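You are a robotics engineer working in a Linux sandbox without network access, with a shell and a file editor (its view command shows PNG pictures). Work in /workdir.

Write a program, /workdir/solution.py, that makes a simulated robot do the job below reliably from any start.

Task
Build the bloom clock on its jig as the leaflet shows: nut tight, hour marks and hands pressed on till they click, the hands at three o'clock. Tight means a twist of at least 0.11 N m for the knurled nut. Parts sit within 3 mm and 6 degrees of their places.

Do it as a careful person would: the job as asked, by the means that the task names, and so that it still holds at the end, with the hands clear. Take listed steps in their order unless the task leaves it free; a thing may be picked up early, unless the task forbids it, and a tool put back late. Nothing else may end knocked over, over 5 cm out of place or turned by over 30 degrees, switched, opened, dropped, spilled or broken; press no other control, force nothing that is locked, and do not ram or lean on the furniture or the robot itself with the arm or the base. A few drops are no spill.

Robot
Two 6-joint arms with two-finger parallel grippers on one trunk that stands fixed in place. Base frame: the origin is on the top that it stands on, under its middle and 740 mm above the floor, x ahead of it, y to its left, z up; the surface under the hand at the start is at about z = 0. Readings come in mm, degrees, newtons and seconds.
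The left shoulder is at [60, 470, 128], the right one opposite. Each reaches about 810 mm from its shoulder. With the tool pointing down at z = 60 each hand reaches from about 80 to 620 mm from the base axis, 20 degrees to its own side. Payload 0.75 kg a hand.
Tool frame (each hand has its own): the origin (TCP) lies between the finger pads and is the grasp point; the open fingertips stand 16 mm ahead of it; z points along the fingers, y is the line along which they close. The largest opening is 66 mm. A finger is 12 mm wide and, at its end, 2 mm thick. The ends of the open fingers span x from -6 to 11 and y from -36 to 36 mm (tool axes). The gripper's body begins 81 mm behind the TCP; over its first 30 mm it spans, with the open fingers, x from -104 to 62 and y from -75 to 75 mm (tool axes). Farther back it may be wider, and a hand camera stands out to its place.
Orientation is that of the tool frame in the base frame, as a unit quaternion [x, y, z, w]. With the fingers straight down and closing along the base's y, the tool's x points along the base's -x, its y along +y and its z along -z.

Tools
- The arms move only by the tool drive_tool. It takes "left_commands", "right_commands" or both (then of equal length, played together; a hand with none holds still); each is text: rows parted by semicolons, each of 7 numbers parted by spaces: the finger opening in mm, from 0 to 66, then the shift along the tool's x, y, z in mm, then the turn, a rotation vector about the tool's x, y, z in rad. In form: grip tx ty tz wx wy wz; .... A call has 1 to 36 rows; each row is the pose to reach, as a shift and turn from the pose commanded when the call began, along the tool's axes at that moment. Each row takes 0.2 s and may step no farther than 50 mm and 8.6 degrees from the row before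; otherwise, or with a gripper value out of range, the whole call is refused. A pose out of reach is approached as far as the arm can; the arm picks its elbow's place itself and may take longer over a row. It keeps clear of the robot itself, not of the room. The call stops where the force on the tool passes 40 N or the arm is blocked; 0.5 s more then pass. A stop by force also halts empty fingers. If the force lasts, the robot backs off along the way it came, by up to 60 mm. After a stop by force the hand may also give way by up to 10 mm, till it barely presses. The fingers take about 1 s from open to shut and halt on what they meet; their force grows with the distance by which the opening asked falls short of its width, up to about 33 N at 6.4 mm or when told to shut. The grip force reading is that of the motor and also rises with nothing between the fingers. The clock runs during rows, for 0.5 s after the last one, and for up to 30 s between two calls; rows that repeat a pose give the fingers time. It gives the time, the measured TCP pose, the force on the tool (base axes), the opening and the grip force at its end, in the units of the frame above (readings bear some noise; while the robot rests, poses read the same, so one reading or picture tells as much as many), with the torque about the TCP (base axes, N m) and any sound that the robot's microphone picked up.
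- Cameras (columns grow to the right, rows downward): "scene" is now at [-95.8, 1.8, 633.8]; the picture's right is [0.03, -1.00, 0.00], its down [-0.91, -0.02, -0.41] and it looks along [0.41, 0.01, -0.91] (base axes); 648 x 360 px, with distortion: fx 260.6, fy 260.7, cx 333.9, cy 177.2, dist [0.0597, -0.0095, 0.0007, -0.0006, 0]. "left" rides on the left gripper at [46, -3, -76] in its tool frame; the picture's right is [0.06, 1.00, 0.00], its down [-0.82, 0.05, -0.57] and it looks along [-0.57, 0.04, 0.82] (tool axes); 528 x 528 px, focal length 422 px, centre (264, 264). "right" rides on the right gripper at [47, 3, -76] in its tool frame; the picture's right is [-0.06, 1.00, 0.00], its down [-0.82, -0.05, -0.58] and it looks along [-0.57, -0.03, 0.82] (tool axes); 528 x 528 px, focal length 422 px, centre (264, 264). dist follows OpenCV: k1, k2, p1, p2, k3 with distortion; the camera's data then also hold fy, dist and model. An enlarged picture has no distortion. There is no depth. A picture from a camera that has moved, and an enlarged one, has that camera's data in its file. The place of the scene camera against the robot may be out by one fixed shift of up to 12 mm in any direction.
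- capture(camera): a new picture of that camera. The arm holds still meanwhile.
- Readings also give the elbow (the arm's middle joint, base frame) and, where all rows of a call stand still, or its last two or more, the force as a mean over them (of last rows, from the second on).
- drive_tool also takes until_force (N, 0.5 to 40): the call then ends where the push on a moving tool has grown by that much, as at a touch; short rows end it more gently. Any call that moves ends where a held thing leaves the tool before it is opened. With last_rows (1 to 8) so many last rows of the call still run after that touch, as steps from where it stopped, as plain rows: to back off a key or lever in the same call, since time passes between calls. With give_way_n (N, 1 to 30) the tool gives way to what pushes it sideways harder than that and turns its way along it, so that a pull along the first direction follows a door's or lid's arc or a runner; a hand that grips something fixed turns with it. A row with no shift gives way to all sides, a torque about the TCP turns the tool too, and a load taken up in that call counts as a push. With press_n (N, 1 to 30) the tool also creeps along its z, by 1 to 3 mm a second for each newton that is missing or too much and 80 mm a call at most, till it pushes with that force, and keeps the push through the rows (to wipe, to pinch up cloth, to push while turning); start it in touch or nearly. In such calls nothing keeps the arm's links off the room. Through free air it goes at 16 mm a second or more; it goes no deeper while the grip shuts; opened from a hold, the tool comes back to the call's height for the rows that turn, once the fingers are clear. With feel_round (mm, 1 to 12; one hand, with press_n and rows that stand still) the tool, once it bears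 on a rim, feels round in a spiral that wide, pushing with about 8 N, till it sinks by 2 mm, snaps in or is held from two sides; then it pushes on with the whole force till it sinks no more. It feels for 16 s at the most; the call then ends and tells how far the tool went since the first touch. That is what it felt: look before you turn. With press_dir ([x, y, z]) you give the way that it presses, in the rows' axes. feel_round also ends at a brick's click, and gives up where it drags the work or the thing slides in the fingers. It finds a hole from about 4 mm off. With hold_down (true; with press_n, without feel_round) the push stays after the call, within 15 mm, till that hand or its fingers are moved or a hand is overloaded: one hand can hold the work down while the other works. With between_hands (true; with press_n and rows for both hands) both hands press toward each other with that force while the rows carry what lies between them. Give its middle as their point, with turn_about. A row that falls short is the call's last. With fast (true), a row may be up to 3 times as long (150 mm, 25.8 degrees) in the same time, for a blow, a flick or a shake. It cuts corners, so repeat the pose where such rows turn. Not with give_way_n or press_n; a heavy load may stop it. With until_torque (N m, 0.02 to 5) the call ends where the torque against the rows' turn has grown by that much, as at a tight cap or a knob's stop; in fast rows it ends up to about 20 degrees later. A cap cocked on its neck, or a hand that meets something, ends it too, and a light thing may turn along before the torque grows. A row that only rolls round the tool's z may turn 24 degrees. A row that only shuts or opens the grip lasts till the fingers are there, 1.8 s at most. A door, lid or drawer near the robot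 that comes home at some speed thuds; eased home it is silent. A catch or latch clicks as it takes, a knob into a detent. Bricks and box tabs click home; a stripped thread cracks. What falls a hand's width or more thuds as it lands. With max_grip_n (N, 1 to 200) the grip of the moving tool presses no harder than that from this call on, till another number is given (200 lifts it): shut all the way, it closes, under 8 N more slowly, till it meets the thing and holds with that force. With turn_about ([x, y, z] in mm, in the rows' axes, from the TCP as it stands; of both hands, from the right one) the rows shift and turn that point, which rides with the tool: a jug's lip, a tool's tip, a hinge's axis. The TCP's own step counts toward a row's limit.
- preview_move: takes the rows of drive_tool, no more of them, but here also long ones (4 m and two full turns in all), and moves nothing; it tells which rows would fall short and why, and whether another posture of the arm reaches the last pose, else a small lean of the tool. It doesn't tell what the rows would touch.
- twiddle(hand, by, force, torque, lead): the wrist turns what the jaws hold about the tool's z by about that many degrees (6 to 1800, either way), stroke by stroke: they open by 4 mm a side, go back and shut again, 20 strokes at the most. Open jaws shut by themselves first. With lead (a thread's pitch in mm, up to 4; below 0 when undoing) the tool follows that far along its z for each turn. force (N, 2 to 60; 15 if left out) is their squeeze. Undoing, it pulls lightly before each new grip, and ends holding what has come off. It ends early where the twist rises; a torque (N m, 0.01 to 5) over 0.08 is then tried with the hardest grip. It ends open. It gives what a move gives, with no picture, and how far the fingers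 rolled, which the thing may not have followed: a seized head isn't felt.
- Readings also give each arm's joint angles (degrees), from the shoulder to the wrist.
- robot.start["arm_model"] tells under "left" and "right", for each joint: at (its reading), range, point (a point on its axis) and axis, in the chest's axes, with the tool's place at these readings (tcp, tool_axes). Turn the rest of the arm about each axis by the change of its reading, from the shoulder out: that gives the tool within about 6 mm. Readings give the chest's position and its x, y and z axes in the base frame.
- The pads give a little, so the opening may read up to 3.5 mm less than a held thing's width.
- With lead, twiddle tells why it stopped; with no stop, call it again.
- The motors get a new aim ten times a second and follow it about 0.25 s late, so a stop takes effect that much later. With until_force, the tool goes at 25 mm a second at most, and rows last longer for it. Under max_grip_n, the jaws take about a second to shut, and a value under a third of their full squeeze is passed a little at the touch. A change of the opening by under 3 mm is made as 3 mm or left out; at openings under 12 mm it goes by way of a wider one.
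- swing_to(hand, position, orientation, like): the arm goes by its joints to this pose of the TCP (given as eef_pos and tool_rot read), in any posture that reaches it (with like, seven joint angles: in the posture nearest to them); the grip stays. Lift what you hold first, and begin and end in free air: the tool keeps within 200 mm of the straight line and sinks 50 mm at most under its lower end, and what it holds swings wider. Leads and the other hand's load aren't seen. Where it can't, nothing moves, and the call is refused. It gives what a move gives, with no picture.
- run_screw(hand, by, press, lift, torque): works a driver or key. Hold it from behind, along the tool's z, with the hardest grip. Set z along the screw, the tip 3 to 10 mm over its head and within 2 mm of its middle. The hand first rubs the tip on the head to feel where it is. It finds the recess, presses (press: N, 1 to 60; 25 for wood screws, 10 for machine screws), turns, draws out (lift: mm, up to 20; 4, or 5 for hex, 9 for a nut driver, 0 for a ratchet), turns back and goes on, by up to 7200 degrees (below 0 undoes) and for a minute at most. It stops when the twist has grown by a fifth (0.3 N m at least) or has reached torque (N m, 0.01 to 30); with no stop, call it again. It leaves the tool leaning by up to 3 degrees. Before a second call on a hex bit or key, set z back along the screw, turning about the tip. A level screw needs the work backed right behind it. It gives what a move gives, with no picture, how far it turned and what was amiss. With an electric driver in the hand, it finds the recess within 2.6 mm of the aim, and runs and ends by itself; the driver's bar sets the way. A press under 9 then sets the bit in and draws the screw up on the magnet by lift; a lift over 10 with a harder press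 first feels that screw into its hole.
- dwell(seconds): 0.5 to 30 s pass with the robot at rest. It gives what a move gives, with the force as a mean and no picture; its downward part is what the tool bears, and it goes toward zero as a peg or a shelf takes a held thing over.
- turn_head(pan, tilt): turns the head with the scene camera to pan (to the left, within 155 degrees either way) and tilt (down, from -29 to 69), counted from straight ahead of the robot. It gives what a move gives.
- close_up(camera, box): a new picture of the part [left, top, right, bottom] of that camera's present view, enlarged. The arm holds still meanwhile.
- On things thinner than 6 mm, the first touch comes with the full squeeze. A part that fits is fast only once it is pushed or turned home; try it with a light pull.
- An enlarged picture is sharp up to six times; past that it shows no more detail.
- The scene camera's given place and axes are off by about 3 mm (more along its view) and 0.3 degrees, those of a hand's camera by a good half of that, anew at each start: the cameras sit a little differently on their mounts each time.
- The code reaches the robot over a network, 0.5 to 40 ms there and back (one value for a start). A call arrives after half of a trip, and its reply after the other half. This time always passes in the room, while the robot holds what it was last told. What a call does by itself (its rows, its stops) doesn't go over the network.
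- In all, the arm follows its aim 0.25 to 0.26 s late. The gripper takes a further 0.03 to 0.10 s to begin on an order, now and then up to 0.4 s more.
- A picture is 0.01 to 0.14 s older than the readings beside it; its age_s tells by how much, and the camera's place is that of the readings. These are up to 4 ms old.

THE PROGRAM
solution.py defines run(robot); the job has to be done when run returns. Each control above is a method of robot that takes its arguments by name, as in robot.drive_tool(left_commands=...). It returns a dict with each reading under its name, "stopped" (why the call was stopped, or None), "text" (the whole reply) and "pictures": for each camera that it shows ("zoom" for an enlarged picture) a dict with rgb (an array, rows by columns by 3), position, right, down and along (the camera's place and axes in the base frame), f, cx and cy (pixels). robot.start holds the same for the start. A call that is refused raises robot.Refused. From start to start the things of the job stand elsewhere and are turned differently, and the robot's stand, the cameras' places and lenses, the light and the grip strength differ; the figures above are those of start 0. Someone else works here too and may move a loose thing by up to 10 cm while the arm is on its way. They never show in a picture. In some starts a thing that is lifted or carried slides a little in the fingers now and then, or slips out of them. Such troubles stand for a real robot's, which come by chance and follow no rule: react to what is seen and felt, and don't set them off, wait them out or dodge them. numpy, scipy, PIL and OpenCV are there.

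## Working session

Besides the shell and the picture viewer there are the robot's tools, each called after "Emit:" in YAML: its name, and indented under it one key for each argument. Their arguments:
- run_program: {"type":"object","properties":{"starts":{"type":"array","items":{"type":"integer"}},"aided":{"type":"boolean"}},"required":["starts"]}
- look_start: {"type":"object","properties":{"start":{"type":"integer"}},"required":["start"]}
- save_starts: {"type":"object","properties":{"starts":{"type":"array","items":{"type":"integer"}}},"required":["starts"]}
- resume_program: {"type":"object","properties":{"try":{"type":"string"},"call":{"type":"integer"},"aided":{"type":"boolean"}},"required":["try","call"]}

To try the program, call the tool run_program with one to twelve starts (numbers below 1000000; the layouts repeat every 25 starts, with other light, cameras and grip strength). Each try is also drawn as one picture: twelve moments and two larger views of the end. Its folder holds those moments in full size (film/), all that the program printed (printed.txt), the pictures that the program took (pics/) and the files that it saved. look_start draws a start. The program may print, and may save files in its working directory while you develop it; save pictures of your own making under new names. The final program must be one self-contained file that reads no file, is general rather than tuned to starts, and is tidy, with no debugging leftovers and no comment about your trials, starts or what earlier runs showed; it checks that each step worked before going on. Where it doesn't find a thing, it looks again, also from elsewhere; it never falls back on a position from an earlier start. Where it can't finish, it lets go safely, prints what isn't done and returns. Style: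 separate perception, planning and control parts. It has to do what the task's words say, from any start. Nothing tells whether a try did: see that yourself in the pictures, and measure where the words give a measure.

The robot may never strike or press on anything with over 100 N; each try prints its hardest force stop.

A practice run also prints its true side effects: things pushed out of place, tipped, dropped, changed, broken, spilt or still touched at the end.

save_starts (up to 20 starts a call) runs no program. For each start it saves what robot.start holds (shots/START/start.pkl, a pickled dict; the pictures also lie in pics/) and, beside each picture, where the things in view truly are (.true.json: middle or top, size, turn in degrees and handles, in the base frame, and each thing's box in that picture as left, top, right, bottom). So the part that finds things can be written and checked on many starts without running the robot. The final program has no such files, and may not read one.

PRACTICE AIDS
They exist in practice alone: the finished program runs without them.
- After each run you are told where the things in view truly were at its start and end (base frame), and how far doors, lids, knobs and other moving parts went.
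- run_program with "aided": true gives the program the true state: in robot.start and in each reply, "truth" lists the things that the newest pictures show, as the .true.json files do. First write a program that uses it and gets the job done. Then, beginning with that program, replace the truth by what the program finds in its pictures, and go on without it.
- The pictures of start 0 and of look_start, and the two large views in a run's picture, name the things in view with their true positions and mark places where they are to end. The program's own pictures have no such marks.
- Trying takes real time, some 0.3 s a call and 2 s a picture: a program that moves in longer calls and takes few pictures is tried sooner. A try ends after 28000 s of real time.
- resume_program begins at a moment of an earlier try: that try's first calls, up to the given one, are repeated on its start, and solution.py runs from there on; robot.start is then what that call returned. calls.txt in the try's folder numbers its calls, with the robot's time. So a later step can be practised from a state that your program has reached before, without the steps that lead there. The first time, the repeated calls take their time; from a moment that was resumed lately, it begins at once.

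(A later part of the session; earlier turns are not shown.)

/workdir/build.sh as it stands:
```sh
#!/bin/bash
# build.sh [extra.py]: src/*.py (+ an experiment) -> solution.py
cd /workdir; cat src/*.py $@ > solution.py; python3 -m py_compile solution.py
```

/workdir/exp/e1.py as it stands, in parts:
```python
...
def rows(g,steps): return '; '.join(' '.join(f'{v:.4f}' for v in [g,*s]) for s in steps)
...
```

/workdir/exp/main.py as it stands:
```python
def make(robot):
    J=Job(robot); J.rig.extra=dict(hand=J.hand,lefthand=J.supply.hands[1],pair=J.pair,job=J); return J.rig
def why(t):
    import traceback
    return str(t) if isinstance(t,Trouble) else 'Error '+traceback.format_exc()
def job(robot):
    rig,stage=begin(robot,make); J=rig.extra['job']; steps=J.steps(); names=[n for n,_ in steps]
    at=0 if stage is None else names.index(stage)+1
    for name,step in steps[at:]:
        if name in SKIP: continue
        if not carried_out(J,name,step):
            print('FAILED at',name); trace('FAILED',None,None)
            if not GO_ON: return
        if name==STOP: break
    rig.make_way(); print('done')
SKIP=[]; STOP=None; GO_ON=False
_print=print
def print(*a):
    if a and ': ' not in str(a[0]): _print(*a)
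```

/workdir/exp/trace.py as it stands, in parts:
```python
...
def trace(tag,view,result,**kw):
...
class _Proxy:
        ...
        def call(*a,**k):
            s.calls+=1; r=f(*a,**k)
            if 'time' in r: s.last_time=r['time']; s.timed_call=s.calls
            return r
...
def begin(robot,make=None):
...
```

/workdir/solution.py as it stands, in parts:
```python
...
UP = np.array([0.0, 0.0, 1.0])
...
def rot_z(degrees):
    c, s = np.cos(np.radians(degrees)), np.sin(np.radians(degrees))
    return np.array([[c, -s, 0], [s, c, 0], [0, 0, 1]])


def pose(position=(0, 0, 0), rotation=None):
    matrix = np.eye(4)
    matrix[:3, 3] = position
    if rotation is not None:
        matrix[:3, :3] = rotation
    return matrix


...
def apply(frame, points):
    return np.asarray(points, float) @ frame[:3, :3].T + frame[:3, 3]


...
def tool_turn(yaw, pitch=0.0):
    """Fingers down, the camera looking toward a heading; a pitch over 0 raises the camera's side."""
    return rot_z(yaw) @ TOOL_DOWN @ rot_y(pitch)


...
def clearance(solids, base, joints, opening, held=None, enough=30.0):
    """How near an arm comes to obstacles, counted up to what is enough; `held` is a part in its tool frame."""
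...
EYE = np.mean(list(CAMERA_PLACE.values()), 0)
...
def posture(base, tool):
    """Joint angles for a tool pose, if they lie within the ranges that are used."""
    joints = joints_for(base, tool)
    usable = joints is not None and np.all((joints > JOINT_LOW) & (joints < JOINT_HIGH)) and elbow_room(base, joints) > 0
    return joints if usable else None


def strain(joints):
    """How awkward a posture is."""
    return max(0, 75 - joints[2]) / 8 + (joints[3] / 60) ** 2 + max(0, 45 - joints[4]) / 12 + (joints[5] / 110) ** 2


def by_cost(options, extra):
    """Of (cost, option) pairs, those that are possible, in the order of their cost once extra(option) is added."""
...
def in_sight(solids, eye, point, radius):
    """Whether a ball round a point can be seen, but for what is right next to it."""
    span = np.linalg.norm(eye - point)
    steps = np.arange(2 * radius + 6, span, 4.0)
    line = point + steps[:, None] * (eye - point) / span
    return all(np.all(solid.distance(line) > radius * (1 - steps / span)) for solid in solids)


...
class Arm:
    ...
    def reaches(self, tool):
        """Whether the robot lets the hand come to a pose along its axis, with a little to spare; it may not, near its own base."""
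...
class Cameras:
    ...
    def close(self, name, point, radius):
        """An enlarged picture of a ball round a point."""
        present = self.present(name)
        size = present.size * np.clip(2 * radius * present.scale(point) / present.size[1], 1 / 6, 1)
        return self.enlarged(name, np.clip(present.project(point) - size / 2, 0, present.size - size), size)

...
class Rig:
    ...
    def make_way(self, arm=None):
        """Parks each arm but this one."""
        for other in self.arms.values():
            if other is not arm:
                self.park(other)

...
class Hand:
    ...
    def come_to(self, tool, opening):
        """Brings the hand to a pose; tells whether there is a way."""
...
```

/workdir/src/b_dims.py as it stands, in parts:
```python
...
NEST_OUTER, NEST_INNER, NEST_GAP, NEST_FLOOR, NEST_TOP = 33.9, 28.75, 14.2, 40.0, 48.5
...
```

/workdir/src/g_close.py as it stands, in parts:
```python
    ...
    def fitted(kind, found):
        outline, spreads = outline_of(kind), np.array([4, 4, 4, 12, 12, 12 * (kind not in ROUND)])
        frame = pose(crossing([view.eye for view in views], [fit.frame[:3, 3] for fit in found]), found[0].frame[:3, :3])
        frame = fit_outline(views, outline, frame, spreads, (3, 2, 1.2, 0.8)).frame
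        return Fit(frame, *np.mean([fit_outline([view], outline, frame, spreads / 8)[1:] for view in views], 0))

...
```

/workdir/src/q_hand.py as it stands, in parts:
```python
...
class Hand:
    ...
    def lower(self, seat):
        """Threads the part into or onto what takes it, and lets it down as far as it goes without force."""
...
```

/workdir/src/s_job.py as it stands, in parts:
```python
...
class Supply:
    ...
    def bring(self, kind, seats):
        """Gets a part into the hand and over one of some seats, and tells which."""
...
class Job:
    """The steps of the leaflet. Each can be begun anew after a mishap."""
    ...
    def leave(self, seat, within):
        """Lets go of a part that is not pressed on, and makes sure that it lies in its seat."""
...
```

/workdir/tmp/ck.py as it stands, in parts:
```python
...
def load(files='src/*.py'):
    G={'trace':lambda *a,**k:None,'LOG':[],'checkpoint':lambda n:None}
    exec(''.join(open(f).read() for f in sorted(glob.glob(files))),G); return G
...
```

```bash
cd /workdir; cat > exp/side.py <<'E'
def low_looks(bench,base,target,bearings,heights=(85,),pitches=(-25,-35)):
    solids=bench.solids()
    others=[s for s in solids if s.distance(target[None])[0]>85]
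    opts=[]
    for bearing,distance,height,pitch,aside in product(bearings,(230,280),heights,pitches,(-15,0,15)):
        eye=target*[1,1,0]+rot_z(bearing)@[-distance,0,height]
        turn=tool_turn(bearing+aside,pitch); tool=pose(eye-turn@EYE,turn)
        j=posture(base,tool)
        if j is not None: opts.append((strain(j)+distance/100,tool))
    def hind(tool):
        return 0 if clearance(solids,base,posture(base,tool),66)>15 and in_sight(others,apply(tool,EYE),target,8) else np.inf
    return by_cost(opts,hind)
def job(robot):
    rig,stage=begin(robot,make); J=rig.extra['job']; H=J.hand; B=rig.bench
    def truth():
        r=rig.link.call('capture',camera='right')
        for t in r.get('truth',[]):
            if any(w in str(t.get('name',t)) for w in('movement','face','jig')): _print(t)
    tg=apply(B.jig,46*UP)
    for bearing,h in ((45,85),(90,85),(90,70),(105,85),(135,85),(15,85)):
        for _,tool in islice(low_looks(B,H.arm.base,tg,[bearing],[h],(-25,-35,-45)),3):
            if H.arm.reaches(tool) and H.come_to(tool,66.0):
                v=rig.cameras.close('right',tg,70); trace('side',v,None,jig=B.jig,face=B.face,m=J.movement,b=bearing); _print(bearing,h); truth(); break
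    rig.make_way()
E
./build.sh exp/trace.py exp/main.py exp/side.py; for r in 043_start8 046_start41 046_start43; do grep "checkpoint tight\|square" runs/$r/trace.txt; done
```

```text
 57 t=399 square yaw=-22.95
 60 t=442 square yaw=-1.18
== checkpoint tightening the nut call 393 t=508.8
 64 t=463 square yaw=12.41
 68 t=499 square yaw=-0.1
 84 t=566 square yaw=-0.11
== checkpoint tightening the nut call 421 t=566.9
 64 t=467 square yaw=12.39
 68 t=503 square yaw=0.17
 83 t=563 square yaw=-0.81
== checkpoint tightening the nut call 398 t=563.8
```

Emit:
resume_program:
  try: "047_start58"
  call: 429
  aided: true

```text
refused: try: one of 074_start169, 074_start158, 074_start156, 074_start167, 074_start159, 074_start162, 074_start182, 074_start160, 074_start154, 075_start154, 076_start154, 077_start154
```

```bash
cd /workdir; python3 - <<'E'
s=open('exp/side.py').read()
s=s[:s.index('def job(robot)')]+'''
START=int([p for p in os.path.basename(os.getcwd()).split('_') if p.startswith('start')][0][5:]) if 'start' in os.getcwd() else 0
ASKEW={8:45,6:41}.get(START,0)
def _fm(self):
    seat = self.supply.bring("movement", [(0, pose([*self.bench.jig[:2, 3], NEST_FLOOR], self.bench.jig[:3, :3]@rot_z(ASKEW)))])
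    self.hand.lower(seat)
    self.leave(seat, 2.5)
    self.movement = self.bench.fitted[-1].frame
Job.fit_movement=_fm
STOP='tightening the nut'
_job=job
def job(robot):
    _job(robot)
    rig=_R[0]; J=rig.extra['job']; H=J.hand; B=rig.bench
    def truth():
        r=rig.link.call('capture',camera='right')
        _print([{k:v for k,v in t.items() if k!='box'} for t in r.get('truth',[]) if any(w in str(t.get('name',t)) for w in('movement',))])
    tg=apply(B.jig,46*UP)
    for bearing,h in ((45,85),(90,85),(90,70),(105,85),(135,85),(15,85)):
        for _,tool in islice(low_looks(B,H.arm.base,tg,[bearing],[h],(-25,-35,-45)),3):
            if H.arm.reaches(tool) and H.come_to(tool,66.0):
                v=rig.cameras.close('right',tg,70); trace('side',v,None,jig=B.jig,face=B.face,m=J.movement,b=bearing); _print(bearing,h)
                if bearing==90: truth()
                break
    rig.make_way()
'''
open('exp/side.py','w').write(s)
E
./build.sh exp/trace.py exp/main.py exp/side.py
```

```text
(no output)
```

Emit:
run_program:
  starts: [8,6,3,16]
  aided: true

```text
start 8: the program ran to its end; ended at 557 s after 405 calls; force stops 0; side effects: none; picture: runs/078_start8/film.png
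truly, at the start (base frame, mm): clock movement middle [143.0, -185.0, 25.0], turned -144.0 degrees; rubber washer middle [353.0, -357.0, 23.0], turned -90.0 degrees; painted clock face middle [267.0, 205.0, 48.0], turned -125.0 degrees; knurled nut middle [152.0, -262.0, 5.0], turned 68.0 degrees; large hour mark middle [377.0, -161.0, 7.0], turned 170.0 degrees; small hour mark middle [130.0, -91.0, 7.0], turned 121.0 degrees; small hour mark middle [215.0, -178.0, 7.0], turned -140.0 degrees; large hour mark middle [389.0, -247.0, 14.0], turned -90.0 degrees; small hour mark middle [284.0, -307.0, 6.0], turned 89.0 degrees; small hour mark middle [258.0, -231.0, 7.0], turned -6.0 degrees; large hour mark middle [389.0, -283.0, 14.0], turned -90.0 degrees; small hour mark middle [200.0, -119.0, 7.0], turned 111.0 degrees; small hour mark middle [353.0, -247.0, 14.0], turned -90.0 degrees; large hour mark middle [389.0, -319.0, 14.0], turned -90.0 degrees; small hour mark middle [240.0, -270.0, 7.0], turned -121.0 degrees; small hour mark middle [353.0, -319.0, 14.0], turned -90.0 degrees
truly, at the end (base frame, mm): clock movement middle [308.0, -60.0, 65.0], turned -143.0 degrees; painted clock face middle [309.0, -59.0, 62.0], turned -92.0 degrees; knurled nut middle [308.0, -60.0, 69.0], turned 53.0 degrees; large hour mark middle [377.0, -161.0, 7.0], turned 170.0 degrees; small hour mark middle [130.0, -91.0, 7.0], turned 121.0 degrees; small hour mark middle [215.0, -178.0, 7.0], turned -140.0 degrees; large hour mark middle [389.0, -247.0, 14.0], turned -90.0 degrees; small hour mark middle [284.0, -307.0, 6.0], turned 89.0 degrees; small hour mark middle [258.0, -231.0, 7.0], turned -6.0 degrees; large hour mark middle [389.0, -283.0, 14.0], turned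 -90.0 degrees; small hour mark middle [200.0, -119.0, 7.0], turned 111.0 degrees; small hour mark middle [353.0, -247.0, 14.0], turned -90.0 degrees; large hour mark middle [389.0, -319.0, 14.0], turned -90.0 degrees; small hour mark middle [240.0, -270.0, 7.0], turned -121.0 degrees; small hour mark middle [353.0, -319.0, 14.0], turned -90.0 degrees; hour hand middle [252.0, -392.0, 4.0], turned -105.0 degrees
done
45 85
90 85
[{'name': 'clock movement', 'centre': [308.0, -60.0, 65.0], 'size': [56.0, 56.0, 50.0], 'yaw': -143.0, 'tilt': 0, 'foot_top_z': [40.0, 90.0]}]
90 70
[{'name': 'clock movement', 'centre': [308.0, -60.0, 65.0], 'size': [56.0, 56.0, 50.0], 'yaw': -143.0, 'tilt': 0, 'foot_top_z': [40.0, 90.0]}]
105 85
135 85
15 85

start 6: the program ran to its end; ended at 4009 s after 2575 calls; force stops 1, the hardest at 40 N; side effects: none; picture: runs/078_start6/film.png
truly, at the start (base frame, mm): clock movement middle [183.0, -356.0, 25.0], turned -70.0 degrees; rubber washer middle [403.0, -407.0, 23.0], turned -90.0 degrees; painted clock face middle [403.0, 158.0, 48.0], turned -77.0 degrees; knurled nut middle [240.0, -239.0, 5.0], turned -91.0 degrees; large hour mark middle [503.0, -145.0, 7.0], turned 57.0 degrees; small hour mark middle [253.0, -192.0, 7.0], turned 171.0 degrees; small hour mark middle [309.0, -236.0, 7.0], turned -80.0 degrees; large hour mark middle [439.0, -297.0, 14.0], turned -90.0 degrees; small hour mark middle [335.0, -316.0, 6.0], turned 91.0 degrees; small hour mark middle [367.0, -369.0, 14.0], turned -90.0 degrees; large hour mark middle [512.0, -289.0, 7.0], turned -76.0 degrees; small hour mark middle [437.0, -260.0, 14.0], turned -164.0 degrees; large hour mark middle [544.0, -376.0, 7.0], turned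 50.0 degrees; small hour mark middle [403.0, -333.0, 14.0], turned -90.0 degrees; small hour mark middle [403.0, -369.0, 14.0], turned -90.0 degrees; hour hand middle [291.0, -336.0, 4.0], turned -170.0 degrees
truly, at the end (base frame, mm): clock movement middle [358.0, -110.0, 65.0], turned -144.0 degrees; painted clock face middle [358.0, -110.0, 62.0], turned -102.0 degrees; knurled nut middle [358.0, -110.0, 69.0], turned -121.0 degrees; large hour mark middle [503.0, -145.0, 7.0], turned 57.0 degrees; small hour mark middle [253.0, -192.0, 7.0], turned 171.0 degrees; small hour mark middle [309.0, -236.0, 7.0], turned -80.0 degrees; large hour mark middle [439.0, -297.0, 14.0], turned -90.0 degrees; small hour mark middle [335.0, -316.0, 6.0], turned 91.0 degrees; small hour mark middle [367.0, -369.0, 14.0], turned -90.0 degrees; large hour mark middle [512.0, -289.0, 7.0], turned -76.0 degrees; small hour mark middle [437.0, -260.0, 14.0], turned -164.0 degrees; large hour mark middle [544.0, -376.0, 7.0], turned 50.0 degrees; small hour mark middle [403.0, -333.0, 14.0], turned -90.0 degrees; small hour mark middle [403.0, -369.0, 14.0], turned -90.0 degrees; hour hand middle [291.0, -336.0, 4.0], turned -170.0 degrees; minute hand middle [232.0, -464.0, 4.0], turned -68.0 degrees
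FAILED at tightening the nut
45 85
90 85
[{'name': 'clock movement', 'centre': [358.0, -110.0, 65.0], 'size': [56.0, 56.0, 50.0], 'yaw': -144.0, 'tilt': 0, 'foot_top_z': [40.0, 90.0]}]
90 70
[{'name': 'clock movement', 'centre': [358.0, -110.0, 65.0], 'size': [56.0, 56.0, 50.0], 'yaw': -144.0, 'tilt': 0, 'foot_top_z': [40.0, 90.0]}]
105 85
135 85
15 85

start 3: the program ran to its end; ended at 494 s after 369 calls; force stops 0; side effects: none; picture: runs/078_start3/film.png
truly, at the start (base frame, mm): clock movement middle [188.0, -145.0, 25.0], turned -64.0 degrees; rubber washer middle [403.0, -357.0, 23.0], turned -90.0 degrees; painted clock face middle [311.0, 137.0, 48.0], turned -78.0 degrees; knurled nut middle [170.0, -266.0, 5.0], turned 155.0 degrees; large hour mark middle [484.0, -268.0, 7.0], turned -4.0 degrees; small hour mark middle [367.0, -247.0, 14.0], turned -90.0 degrees; large hour mark middle [439.0, -247.0, 14.0], turned -90.0 degrees; small hour mark middle [289.0, -257.0, 7.0], turned -180.0 degrees; large hour mark middle [485.0, -361.0, 7.0], turned 96.0 degrees; large hour mark middle [439.0, -319.0, 14.0], turned -90.0 degrees; small hour mark middle [320.0, -194.0, 7.0], turned 43.0 degrees; small hour mark middle [403.0, -319.0, 14.0], turned -90.0 degrees; hour hand middle [211.0, -318.0, 4.0], turned -35.0 degrees; minute hand middle [232.0, -512.0, 4.0], turned -26.0 degrees; oak frame strip middle [362.0, 463.0, 11.0], turned -179.0 degrees; oak frame strip middle [358.0, 515.0, 11.0], turned 0.0 degrees
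truly, at the end (base frame, mm): clock movement middle [358.0, -60.0, 65.0], turned -91.0 degrees; painted clock face middle [358.0, -60.0, 62.0], turned -91.0 degrees; knurled nut middle [358.0, -60.0, 69.0], turned 132.0 degrees; large hour mark middle [484.0, -268.0, 7.0], turned -4.0 degrees; small hour mark middle [367.0, -247.0, 14.0], turned -90.0 degrees; large hour mark middle [439.0, -247.0, 14.0], turned -90.0 degrees; small hour mark middle [289.0, -257.0, 7.0], turned -180.0 degrees; large hour mark middle [485.0, -361.0, 7.0], turned 96.0 degrees; small hour mark middle [471.0, -104.0, 7.0], turned -47.0 degrees; small hour mark middle [403.0, -247.0, 14.0], turned -90.0 degrees; large hour mark middle [439.0, -319.0, 14.0], turned -90.0 degrees; small hour mark middle [320.0, -194.0, 7.0], turned 43.0 degrees; small hour mark middle [403.0, -319.0, 14.0], turned -90.0 degrees; hour hand middle [211.0, -318.0, 4.0], turned -35.0 degrees; minute hand middle [232.0, -512.0, 4.0], turned -26.0 degrees; oak frame strip middle [362.0, 359.0, 11.0], turned -180.0 degrees
done
45 85
90 85
[{'name': 'clock movement', 'centre': [358.0, -60.0, 65.0], 'size': [56.0, 56.0, 50.0], 'yaw': -91.0, 'tilt': 0, 'foot_top_z': [40.0, 90.0]}]
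90 70
[{'name': 'clock movement', 'centre': [358.0, -60.0, 65.0], 'size': [56.0, 56.0, 50.0], 'yaw': -91.0, 'tilt': 0, 'foot_top_z': [40.0, 90.0]}]
105 85
135 85
15 85

start 16: the program ran to its end; ended at 596 s after 414 calls; force stops 0; side effects: none; picture: runs/078_start16/film.png
truly, at the start (base frame, mm): clock movement middle [470.0, -237.0, 25.0], turned -165.0 degrees; rubber washer middle [357.0, -359.0, 23.0], turned -91.0 degrees; painted clock face middle [278.0, 109.0, 48.0], turned -62.0 degrees; knurled nut middle [112.0, -159.0, 5.0], turned -77.0 degrees; large hour mark middle [402.0, -185.0, 8.0], turned 176.0 degrees; small hour mark middle [323.0, -248.0, 14.0], turned -91.0 degrees; large hour mark middle [395.0, -250.0, 14.0], turned -91.0 degrees; large hour mark middle [394.0, -286.0, 14.0], turned -91.0 degrees; small hour mark middle [360.0, -213.0, 14.0], turned -91.0 degrees; small hour mark middle [290.0, -276.0, 6.0], turned -91.0 degrees; large hour mark middle [394.0, -322.0, 14.0], turned -91.0 degrees; small hour mark middle [358.0, -285.0, 14.0], turned -91.0 degrees; hour hand middle [151.0, -228.0, 4.0], turned -67.0 degrees; minute hand middle [218.0, -395.0, 4.0], turned 41.0 degrees; oak frame strip middle [312.0, 463.0, 11.0], turned -179.0 degrees; oak frame strip middle [308.0, 515.0, 11.0], turned 0.0 degrees
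truly, at the end (base frame, mm): clock movement middle [308.0, -60.0, 65.0], turned -145.0 degrees; painted clock face middle [308.0, -60.0, 62.0], turned -92.0 degrees; knurled nut middle [308.0, -60.0, 69.0], turned -62.0 degrees; large hour mark middle [402.0, -185.0, 8.0], turned 176.0 degrees; small hour mark middle [323.0, -248.0, 14.0], turned -91.0 degrees; large hour mark middle [395.0, -250.0, 14.0], turned -91.0 degrees; large hour mark middle [394.0, -286.0, 14.0], turned -91.0 degrees; small hour mark middle [360.0, -213.0, 14.0], turned -91.0 degrees; small hour mark middle [290.0, -276.0, 6.0], turned -91.0 degrees; large hour mark middle [394.0, -322.0, 14.0], turned -91.0 degrees; small hour mark middle [358.0, -285.0, 14.0], turned -91.0 degrees; hour hand middle [151.0, -228.0, 4.0], turned -67.0 degrees; minute hand middle [218.0, -395.0, 4.0], turned 41.0 degrees; oak frame strip middle [312.0, 359.0, 11.0], turned -180.0 degrees; oak frame strip middle [308.0, 411.0, 11.0], turned -1.0 degrees; oak frame strip middle [312.0, 463.0, 11.0], turned -179.0 degrees
done
45 85
90 85
[{'name': 'clock movement', 'centre': [308.0, -60.0, 65.0], 'size': [56.0, 56.0, 50.0], 'yaw': -145.0, 'tilt': 0, 'foot_top_z': [40.0, 90.0]}]
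90 70
[{'name': 'clock movement', 'centre': [308.0, -60.0, 65.0], 'size': [56.0, 56.0, 50.0], 'yaw': -145.0, 'tilt': 0, 'foot_top_z': [40.0, 90.0]}]
105 85
135 85
15 85
```

```bash
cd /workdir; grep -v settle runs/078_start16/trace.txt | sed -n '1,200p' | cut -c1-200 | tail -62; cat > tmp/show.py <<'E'
import sys,pickle,glob,numpy as np
from PIL import Image
out=sys.argv[1]; tag=sys.argv[2]; size=int(sys.argv[3]); rows=[]
for d in sys.argv[4:]:
    ims=[]
    for f in sorted(glob.glob(d+'/v*.pkl')):
        x=pickle.load(open(f,'rb'))
        if x[0]==tag: ims.append(np.array(Image.fromarray(x[1]['rgb']).resize((size,size))))
    rows.append(ims)
n=max(map(len,rows))
Image.fromarray(np.concatenate([np.concatenate(r+[np.zeros((size,size,3),np.uint8)]*(n-len(r)),1) for r in rows],0)).save(out)
E
python3 tmp/show.py tmp/a.png side 320 runs/078_start3 runs/078_start16 runs/078_start8 runs/078_start6
```

```text
 29 t=229 shaft movement [305.81 -62.86  40.  ] tilt 0.0 [(0.97, 'wa', 0)] d=[0.28 0.16 0.  ] [0. 0. 0.] share=0.92
 30 t=240 face off=[-0.03  0.02  0.08] turn=[-0.   -0.01 -0.  ] z=51.11
 31 t=254 face off=[-0.06  0.66  1.56] turn=[ 1.5  -0.65 -0.54] z=126.56
 32 t=256 face off=[ 0.28 -1.02  0.94] turn=[-0.11  0.72 -0.37] z=97.94
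 33 t=258 face off=[ 0.37  0.27 -1.55] turn=[-0.29  0.35  0.03] z=95.45
 34 t=260 face off=[-0.14  0.81  1.58] turn=[ 0.51 -0.36  0.16] z=84.08
 35 t=261 face off=[-0.66 -0.19 -1.2 ] turn=[-0.06  0.31  0.02] z=81.3
 36 t=263 face off=[ 0.61 -0.36 -0.35] turn=[-0.01 -0.1  -0.03] z=82.15
 37 t=265 face off=[-0.6   0.16 -0.04] turn=[ 0.2   0.16 -0.11] z=82.46
 38 t=266 face off=[ 0.21 -0.57 -0.4 ] turn=[-0.11  0.04  0.22] z=82.1
 39 t=268 face off=[ 0.33  0.54 -0.08] turn=[-0.11  0.21 -0.1 ] z=82.42
 40 t=278 face off=[1.04 0.89 1.79] turn=[ 0.04  0.06 -0.26] z=65.29
== checkpoint face call 225 t=278.8
 41 t=288 survey n=[8. 4. 0. 1. 1. 1. 0.] board=[ 356.39 -287.36   -1.26]
 42 t=292 examine nut [ 110.03 -160.94    0.  ] tilt 0.0 [(0.92, 'nu', 0), (0.0, 'nu', 180), ('free', 0.92, 0.94, (0.2))] d=[-0.16 -0.61  0.  ] [0. 0. 0.]
 43 t=294 hover nut [ 110.03 -160.83    0.  ] tilt 0.0 [(0.98, 'nu', 0)] d=[0.01 0.11 0.  ] [0. 0. 0.] lean=0.17 pitch=0.0
 45 t=301 gripped opening=21.1 off=[-0.07 -0.11  0.44]
 46 t=303 held nut [ 110.17 -162.4    26.26] tilt 0.5 [0.98, 0.98, 0.98] d=[-0.28  0.21 -0.12] [ 0.11  0.13 -0.  ]
 47 t=308 held nut [313.91 -48.37 105.58] tilt 0.4 [0.97, 0.97, 0.97] d=[ 0.05  0.07 -0.03] [-0.04 -0.41  0.  ]
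 48 t=308 shaft movement [306.39 -62.86  40.  ] tilt 0.0 [0.97, 0.97, 0.97] d=[0.85 0.17 0.  ] [0. 0. 0.] share=0.96
 51 t=315 sunk off=[ 0.01 -0.06  5.8 ]
 52 t=319 left nut [306.19 -63.08  71.1 ] tilt 0.0 [(0.97, 'nu', 0)] d=[-0.2  -0.22  0.  ] [0. 0. 0.]
== checkpoint nut call 267 t=320.5
 53 t=327 nut nut [306.63 -62.92  71.19] tilt 0.4 [(0.95, 'nu', 0)] d=[0.43 0.15 0.09] [-0.34  0.16  0.  ]
 55 t=336 met h=6.01
 56 t=340 nut nut [307.43 -66.08  74.18] tilt 1.1 [(0.69, 'nu', 1)] d=[ 0.8  -3.16  2.94] [-0.74 -0.45 -0.  ]
 58 t=358 nut nut [307.14 -62.56  70.21] tilt 0.5 [(0.88, 'nu', 1)] d=[-0.28  3.52 -3.13] [0.56 0.28 0.  ]
 60 t=382 nut nut [306.65 -62.38  69.18] tilt 0.3 [(0.92, 'nu', 0)] d=[-0.49  0.18 -0.2 ] [ 0.21 -0.01  0.  ]
 62 t=403 nut nut [306.58 -62.53  68.21] tilt 0.1 [(0.92, 'nu', 0)] d=[-0.07 -0.15 -0.14] [ 0.19  0.03 -0.  ]
 64 t=418 nut nut [306.57 -62.53  67.55] tilt 0.2 [(0.95, 'nu', 0)] d=[-0.01  0.    0.17] [-0.05  0.05  0.  ]
 66 t=434 nut nut [306.47 -62.58  66.64] tilt 0.0 [(0.94, 'nu', 0)] d=[-0.11 -0.05 -0.08] [ 0.16 -0.06  0.  ]
== checkpoint screwing the nut down call 335 t=448.8
 68 t=454 square yaw=35.35
 69 t=464 face off=[ 0.01 -0.04  0.05] turn=[ 0.01  0.02 -0.  ] z=65.09
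 70 t=475 face off=[-0.55  1.29  1.51] turn=[ 1.25 -0.    1.27] z=66.54
 71 t=476 face off=[ 0.3  -0.18  0.16] turn=[ 0.02 -0.05 -0.25] z=65.19
 72 t=492 square yaw=-0.24
 73 t=502 nut nut [306.96 -62.81  65.9 ] tilt 0.1 [(0.98, 'nu', 0)] d=[ 0.49 -0.23  0.09] [ 0.07  0.07 -0.  ]
 75 t=527 nut nut [306.78 -62.66  65.01] tilt 0.1 [(0.94, 'nu', 0)] d=[-0.18  0.15 -0.06] [ 0.01 -0.06 -0.  ]
 77 t=532 met h=-0.11
 78 t=534 twist q=-103.82 tq=[ 0.04 -0.07  0.09]
 79 t=536 twist q=-103.23 tq=[ 0.04 -0.08  0.07]
 80 t=537 twist q=-103.24 tq=[ 0.29 -0.25  0.07]
 81 t=538 twist q=-102.65 tq=[ 0.19 -0.21  0.12]
 82 t=539 twist q=-102.26 tq=[ 0.27 -0.26  0.12]
 83 t=540 twist q=-101.59 tq=[ 0.22 -0.01  0.16]
 84 t=541 twist q=-101.32 tq=[ 0.33 -0.26  0.16]
 85 t=542 twist q=-101.21 tq=[ 0.36 -0.29  0.16]
 86 t=544 twist q=-101.09 tq=[ 0.3  -0.24  0.2 ]
 87 t=545 twist q=-100.9 tq=[ 0.3  -0.26  0.21]
 88 t=546 twist q=-100.25 tq=[ 0.32 -0.14  0.21]
 89 t=547 twist q=-100.14 tq=[ 0.3  -0.19  0.16]
 90 t=548 twist q=-100.03 tq=[-0.5   0.21  0.19]
 91 t=549 twist q=-99.45 tq=[-0.52  0.19  0.24]
 92 t=559 square yaw=-2.33
== checkpoint tightening the nut call 399 t=560.4
 93 t=564 side b=45.0
 94 t=570 side b=90.0
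 95 t=573 side b=90.0
 96 t=576 side b=105.0
 97 t=579 side b=135.0
 98 t=591 side b=15.0
```

View /workdir/tmp/a.png

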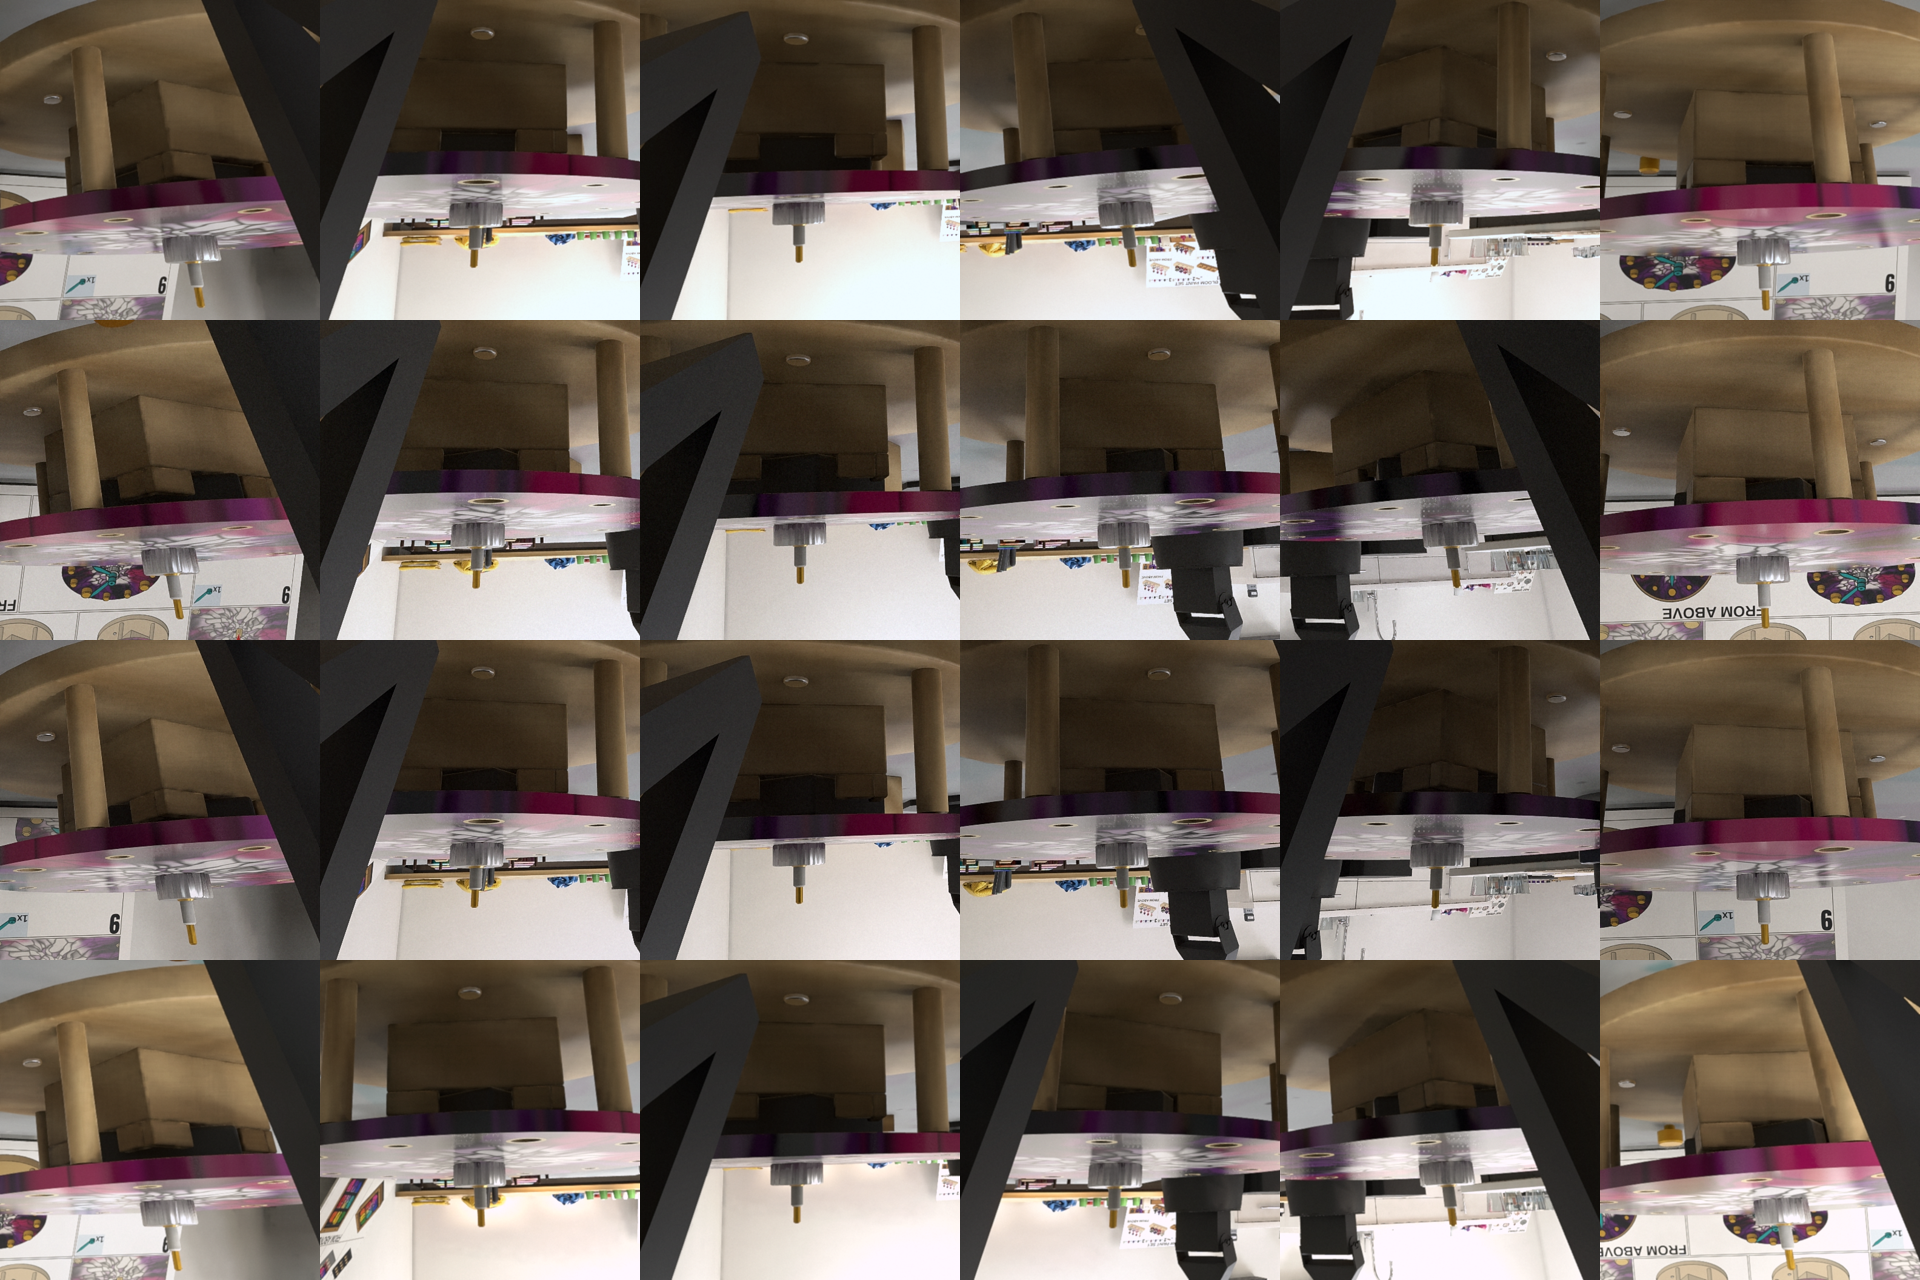

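```bash
cd /workdir; awk '$1>322 && $1<362' runs/078_start16/drive.txt | cut -c1-330; grep -n "^ *2[6-9][0-9]\b" runs/078_start16/calls.txt | cut -c1-160 | sed -n 8,30p; python3 - <<'E'
import pickle,numpy as np
from PIL import Image
ims=[np.array(Image.fromarray(pickle.load(open(f'runs/078_start16/v{n:03d}.pkl','rb'))[1]['rgb']).resize((400,400))) for n in (52,53,56,58)]
Image.fromarray(np.concatenate(ims,1)).save('tmp/a.png')
E
```

```text
326.3 r n=26 [306.81 -62.79 114.49] q=[  59.1   25.3   76.2   -0.2   78.5 -149.9] F=[-0.6 -0.6 -2.1] op=30.0 gf=0.0  
327.1 r n=1 [306.31 -63.29 114.61] q=[  59.1   25.3   76.1   -0.1   78.8 -146.2] F=[-3.4 -4.3 -4.3] op=30.0 gf=0.0  
329.1 r n=7 [307.53 -62.63  94.73] q=[  59.    26.3   78.3   -0.1   75.4 -146.2] F=[4.1 6.2 0.9] op=30.0 gf=0.0  
330.2 r n=3 [305.86 -62.03  90.29] q=[  59.3   26.8   78.4   -0.3   75.3 -146. ] F=[ 5.8 10.8  3. ] op=30.0 gf=0.1  
331.4 r n=3 [306.85 -62.33  90.19] q=[  59.2   26.9   78.3   -0.3   75.3 -146. ] F=[ 1.9  2.4 -1.2] op=30.0 gf=0.0  
332.6 r n=2 [306.94 -62.43  90.19] q=[  59.2   26.9   78.3   -0.3   75.3 -146. ] F=[ 2.8  3.8 -0.3] op=21.1 gf=22.1  
333.3 r n=1 [306.94 -62.43  90.09] q=[  59.2   26.9   78.3   -0.3   75.3 -146. ] F=[-2.8 -4.3  2.9] op=21.1 gf=21.9  
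336.5 r n=26 [308.65 -63.23  90.01] q=[ 59.1  27.   78.2  -0.7  75.4 -79.8] F=[-1.8 -3.1 -3.1] op=20.7 gf=22.2  
337.8 r n=4 [310.04 -64.13  89.83] q=[  59.    27.    78.2   -0.9   75.5 -159.9] F=[ 1.8  1.1 -1.5] op=20.7 gf=22.0  
338.6 r n=1 [310.14 -64.23  89.83] q=[  59.    27.    78.2   -0.9   75.5 -160. ] F=[-2.3 -4.9 -3.8] op=20.7 gf=22.2  
339.7 r n=2 [310.34 -64.22  90.03] q=[  59.    27.    78.1   -0.9   75.5 -160. ] F=[-1.4 -4.  -3.7] op=30.7 gf=0.1  
340.5 r n=1 [310.23 -64.33  90.12] q=[  59.    26.9   78.2   -0.9   75.4 -146.5] F=[-2.3 -4.  -1.6] op=30.7 gf=0.0  
341.7 r n=3 [307.68 -65.43  93.26] q=[  59.2   26.7   78.    -1.    76.5 -146.5] F=[ 6.3 11.9  2. ] op=30.7 gf=0.1  
342.8 r n=2 [307.77 -65.33  93.25] q=[  59.2   26.7   78.    -0.9   76.4 -146.6] F=[ 5.7 11.   1.8] op=21.1 gf=21.9  
343.6 r n=1 [307.77 -65.33  93.15] q=[  59.2   26.7   78.    -0.9   76.3 -146.6] F=[-6.2 -9.3  2.1] op=21.1 gf=21.8  
352.9 r n=26 [306.96 -65.13  89.58] q=[ 59.1  27.1  78.1  -0.6  76.3 153.4] F=[-5.9 -9.4 -0.3] op=20.7 gf=22.4  
353.6 r n=1 [306.86 -65.43  89.59] q=[ 59.2  27.1  78.   -0.7  76.5 153.6] F=[-1.7 -3.5  0.1] op=20.7 gf=22.4  
354.8 r n=2 [306.96 -65.33  89.67] q=[ 59.1  27.1  78.1  -0.6  76.3 153.6] F=[-2.5 -3.9 -3.4] op=30.0 gf=0.0  
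358.1 r n=14 [307.08 -64.83  90.29] q=[  59.2   27.1   77.9   -0.8   76.5 -145.2] F=[-2.9 -4.  -1.9] op=30.0 gf=0.0  
359.3 r n=3 [306.87 -63.53  90.35] q=[  59.3   27.1   77.9   -0.6   76.1 -145.4] F=[0.7 0.5 0.2] op=30.0 gf=0.2  
360.5 r n=3 [307.07 -63.03  90.54] q=[  59.3   27.1   77.9   -0.6   76.  -145.4] F=[0.  0.2 0.1] op=30.0 gf=0.1  
361.6 r n=3 [308.06 -61.42  90.41] q=[  59.2   27.2   77.8   -0.5   75.7 -145.4] F=[3.4 4.6 0.8] op=30.0 gf=0.1  
267:267 320.5 s dwell
268:268 326.3 s drive_tool
269:269 327.1 s drive_tool
270:270 327.1 s close_up
271:271 329.1 s drive_tool
272:272 330.2 s drive_tool
273:273 331.4 s drive_tool
274:274 332.6 s drive_tool
275:275 333.3 s drive_tool
276:276 335.8 s drive_tool
277:277 336.5 s swing_to
278:278 337.8 s drive_tool
279:279 338.6 s drive_tool
280:280 339.7 s drive_tool
281:281 340.5 s drive_tool
282:282 340.5 s close_up
283:283 341.7 s drive_tool
284:284 342.8 s drive_tool
285:285 343.6 s drive_tool
286:286 352.9 s drive_tool
287:287 353.6 s drive_tool
288:288 354.8 s drive_tool
289:289 358.1 s drive_tool
```

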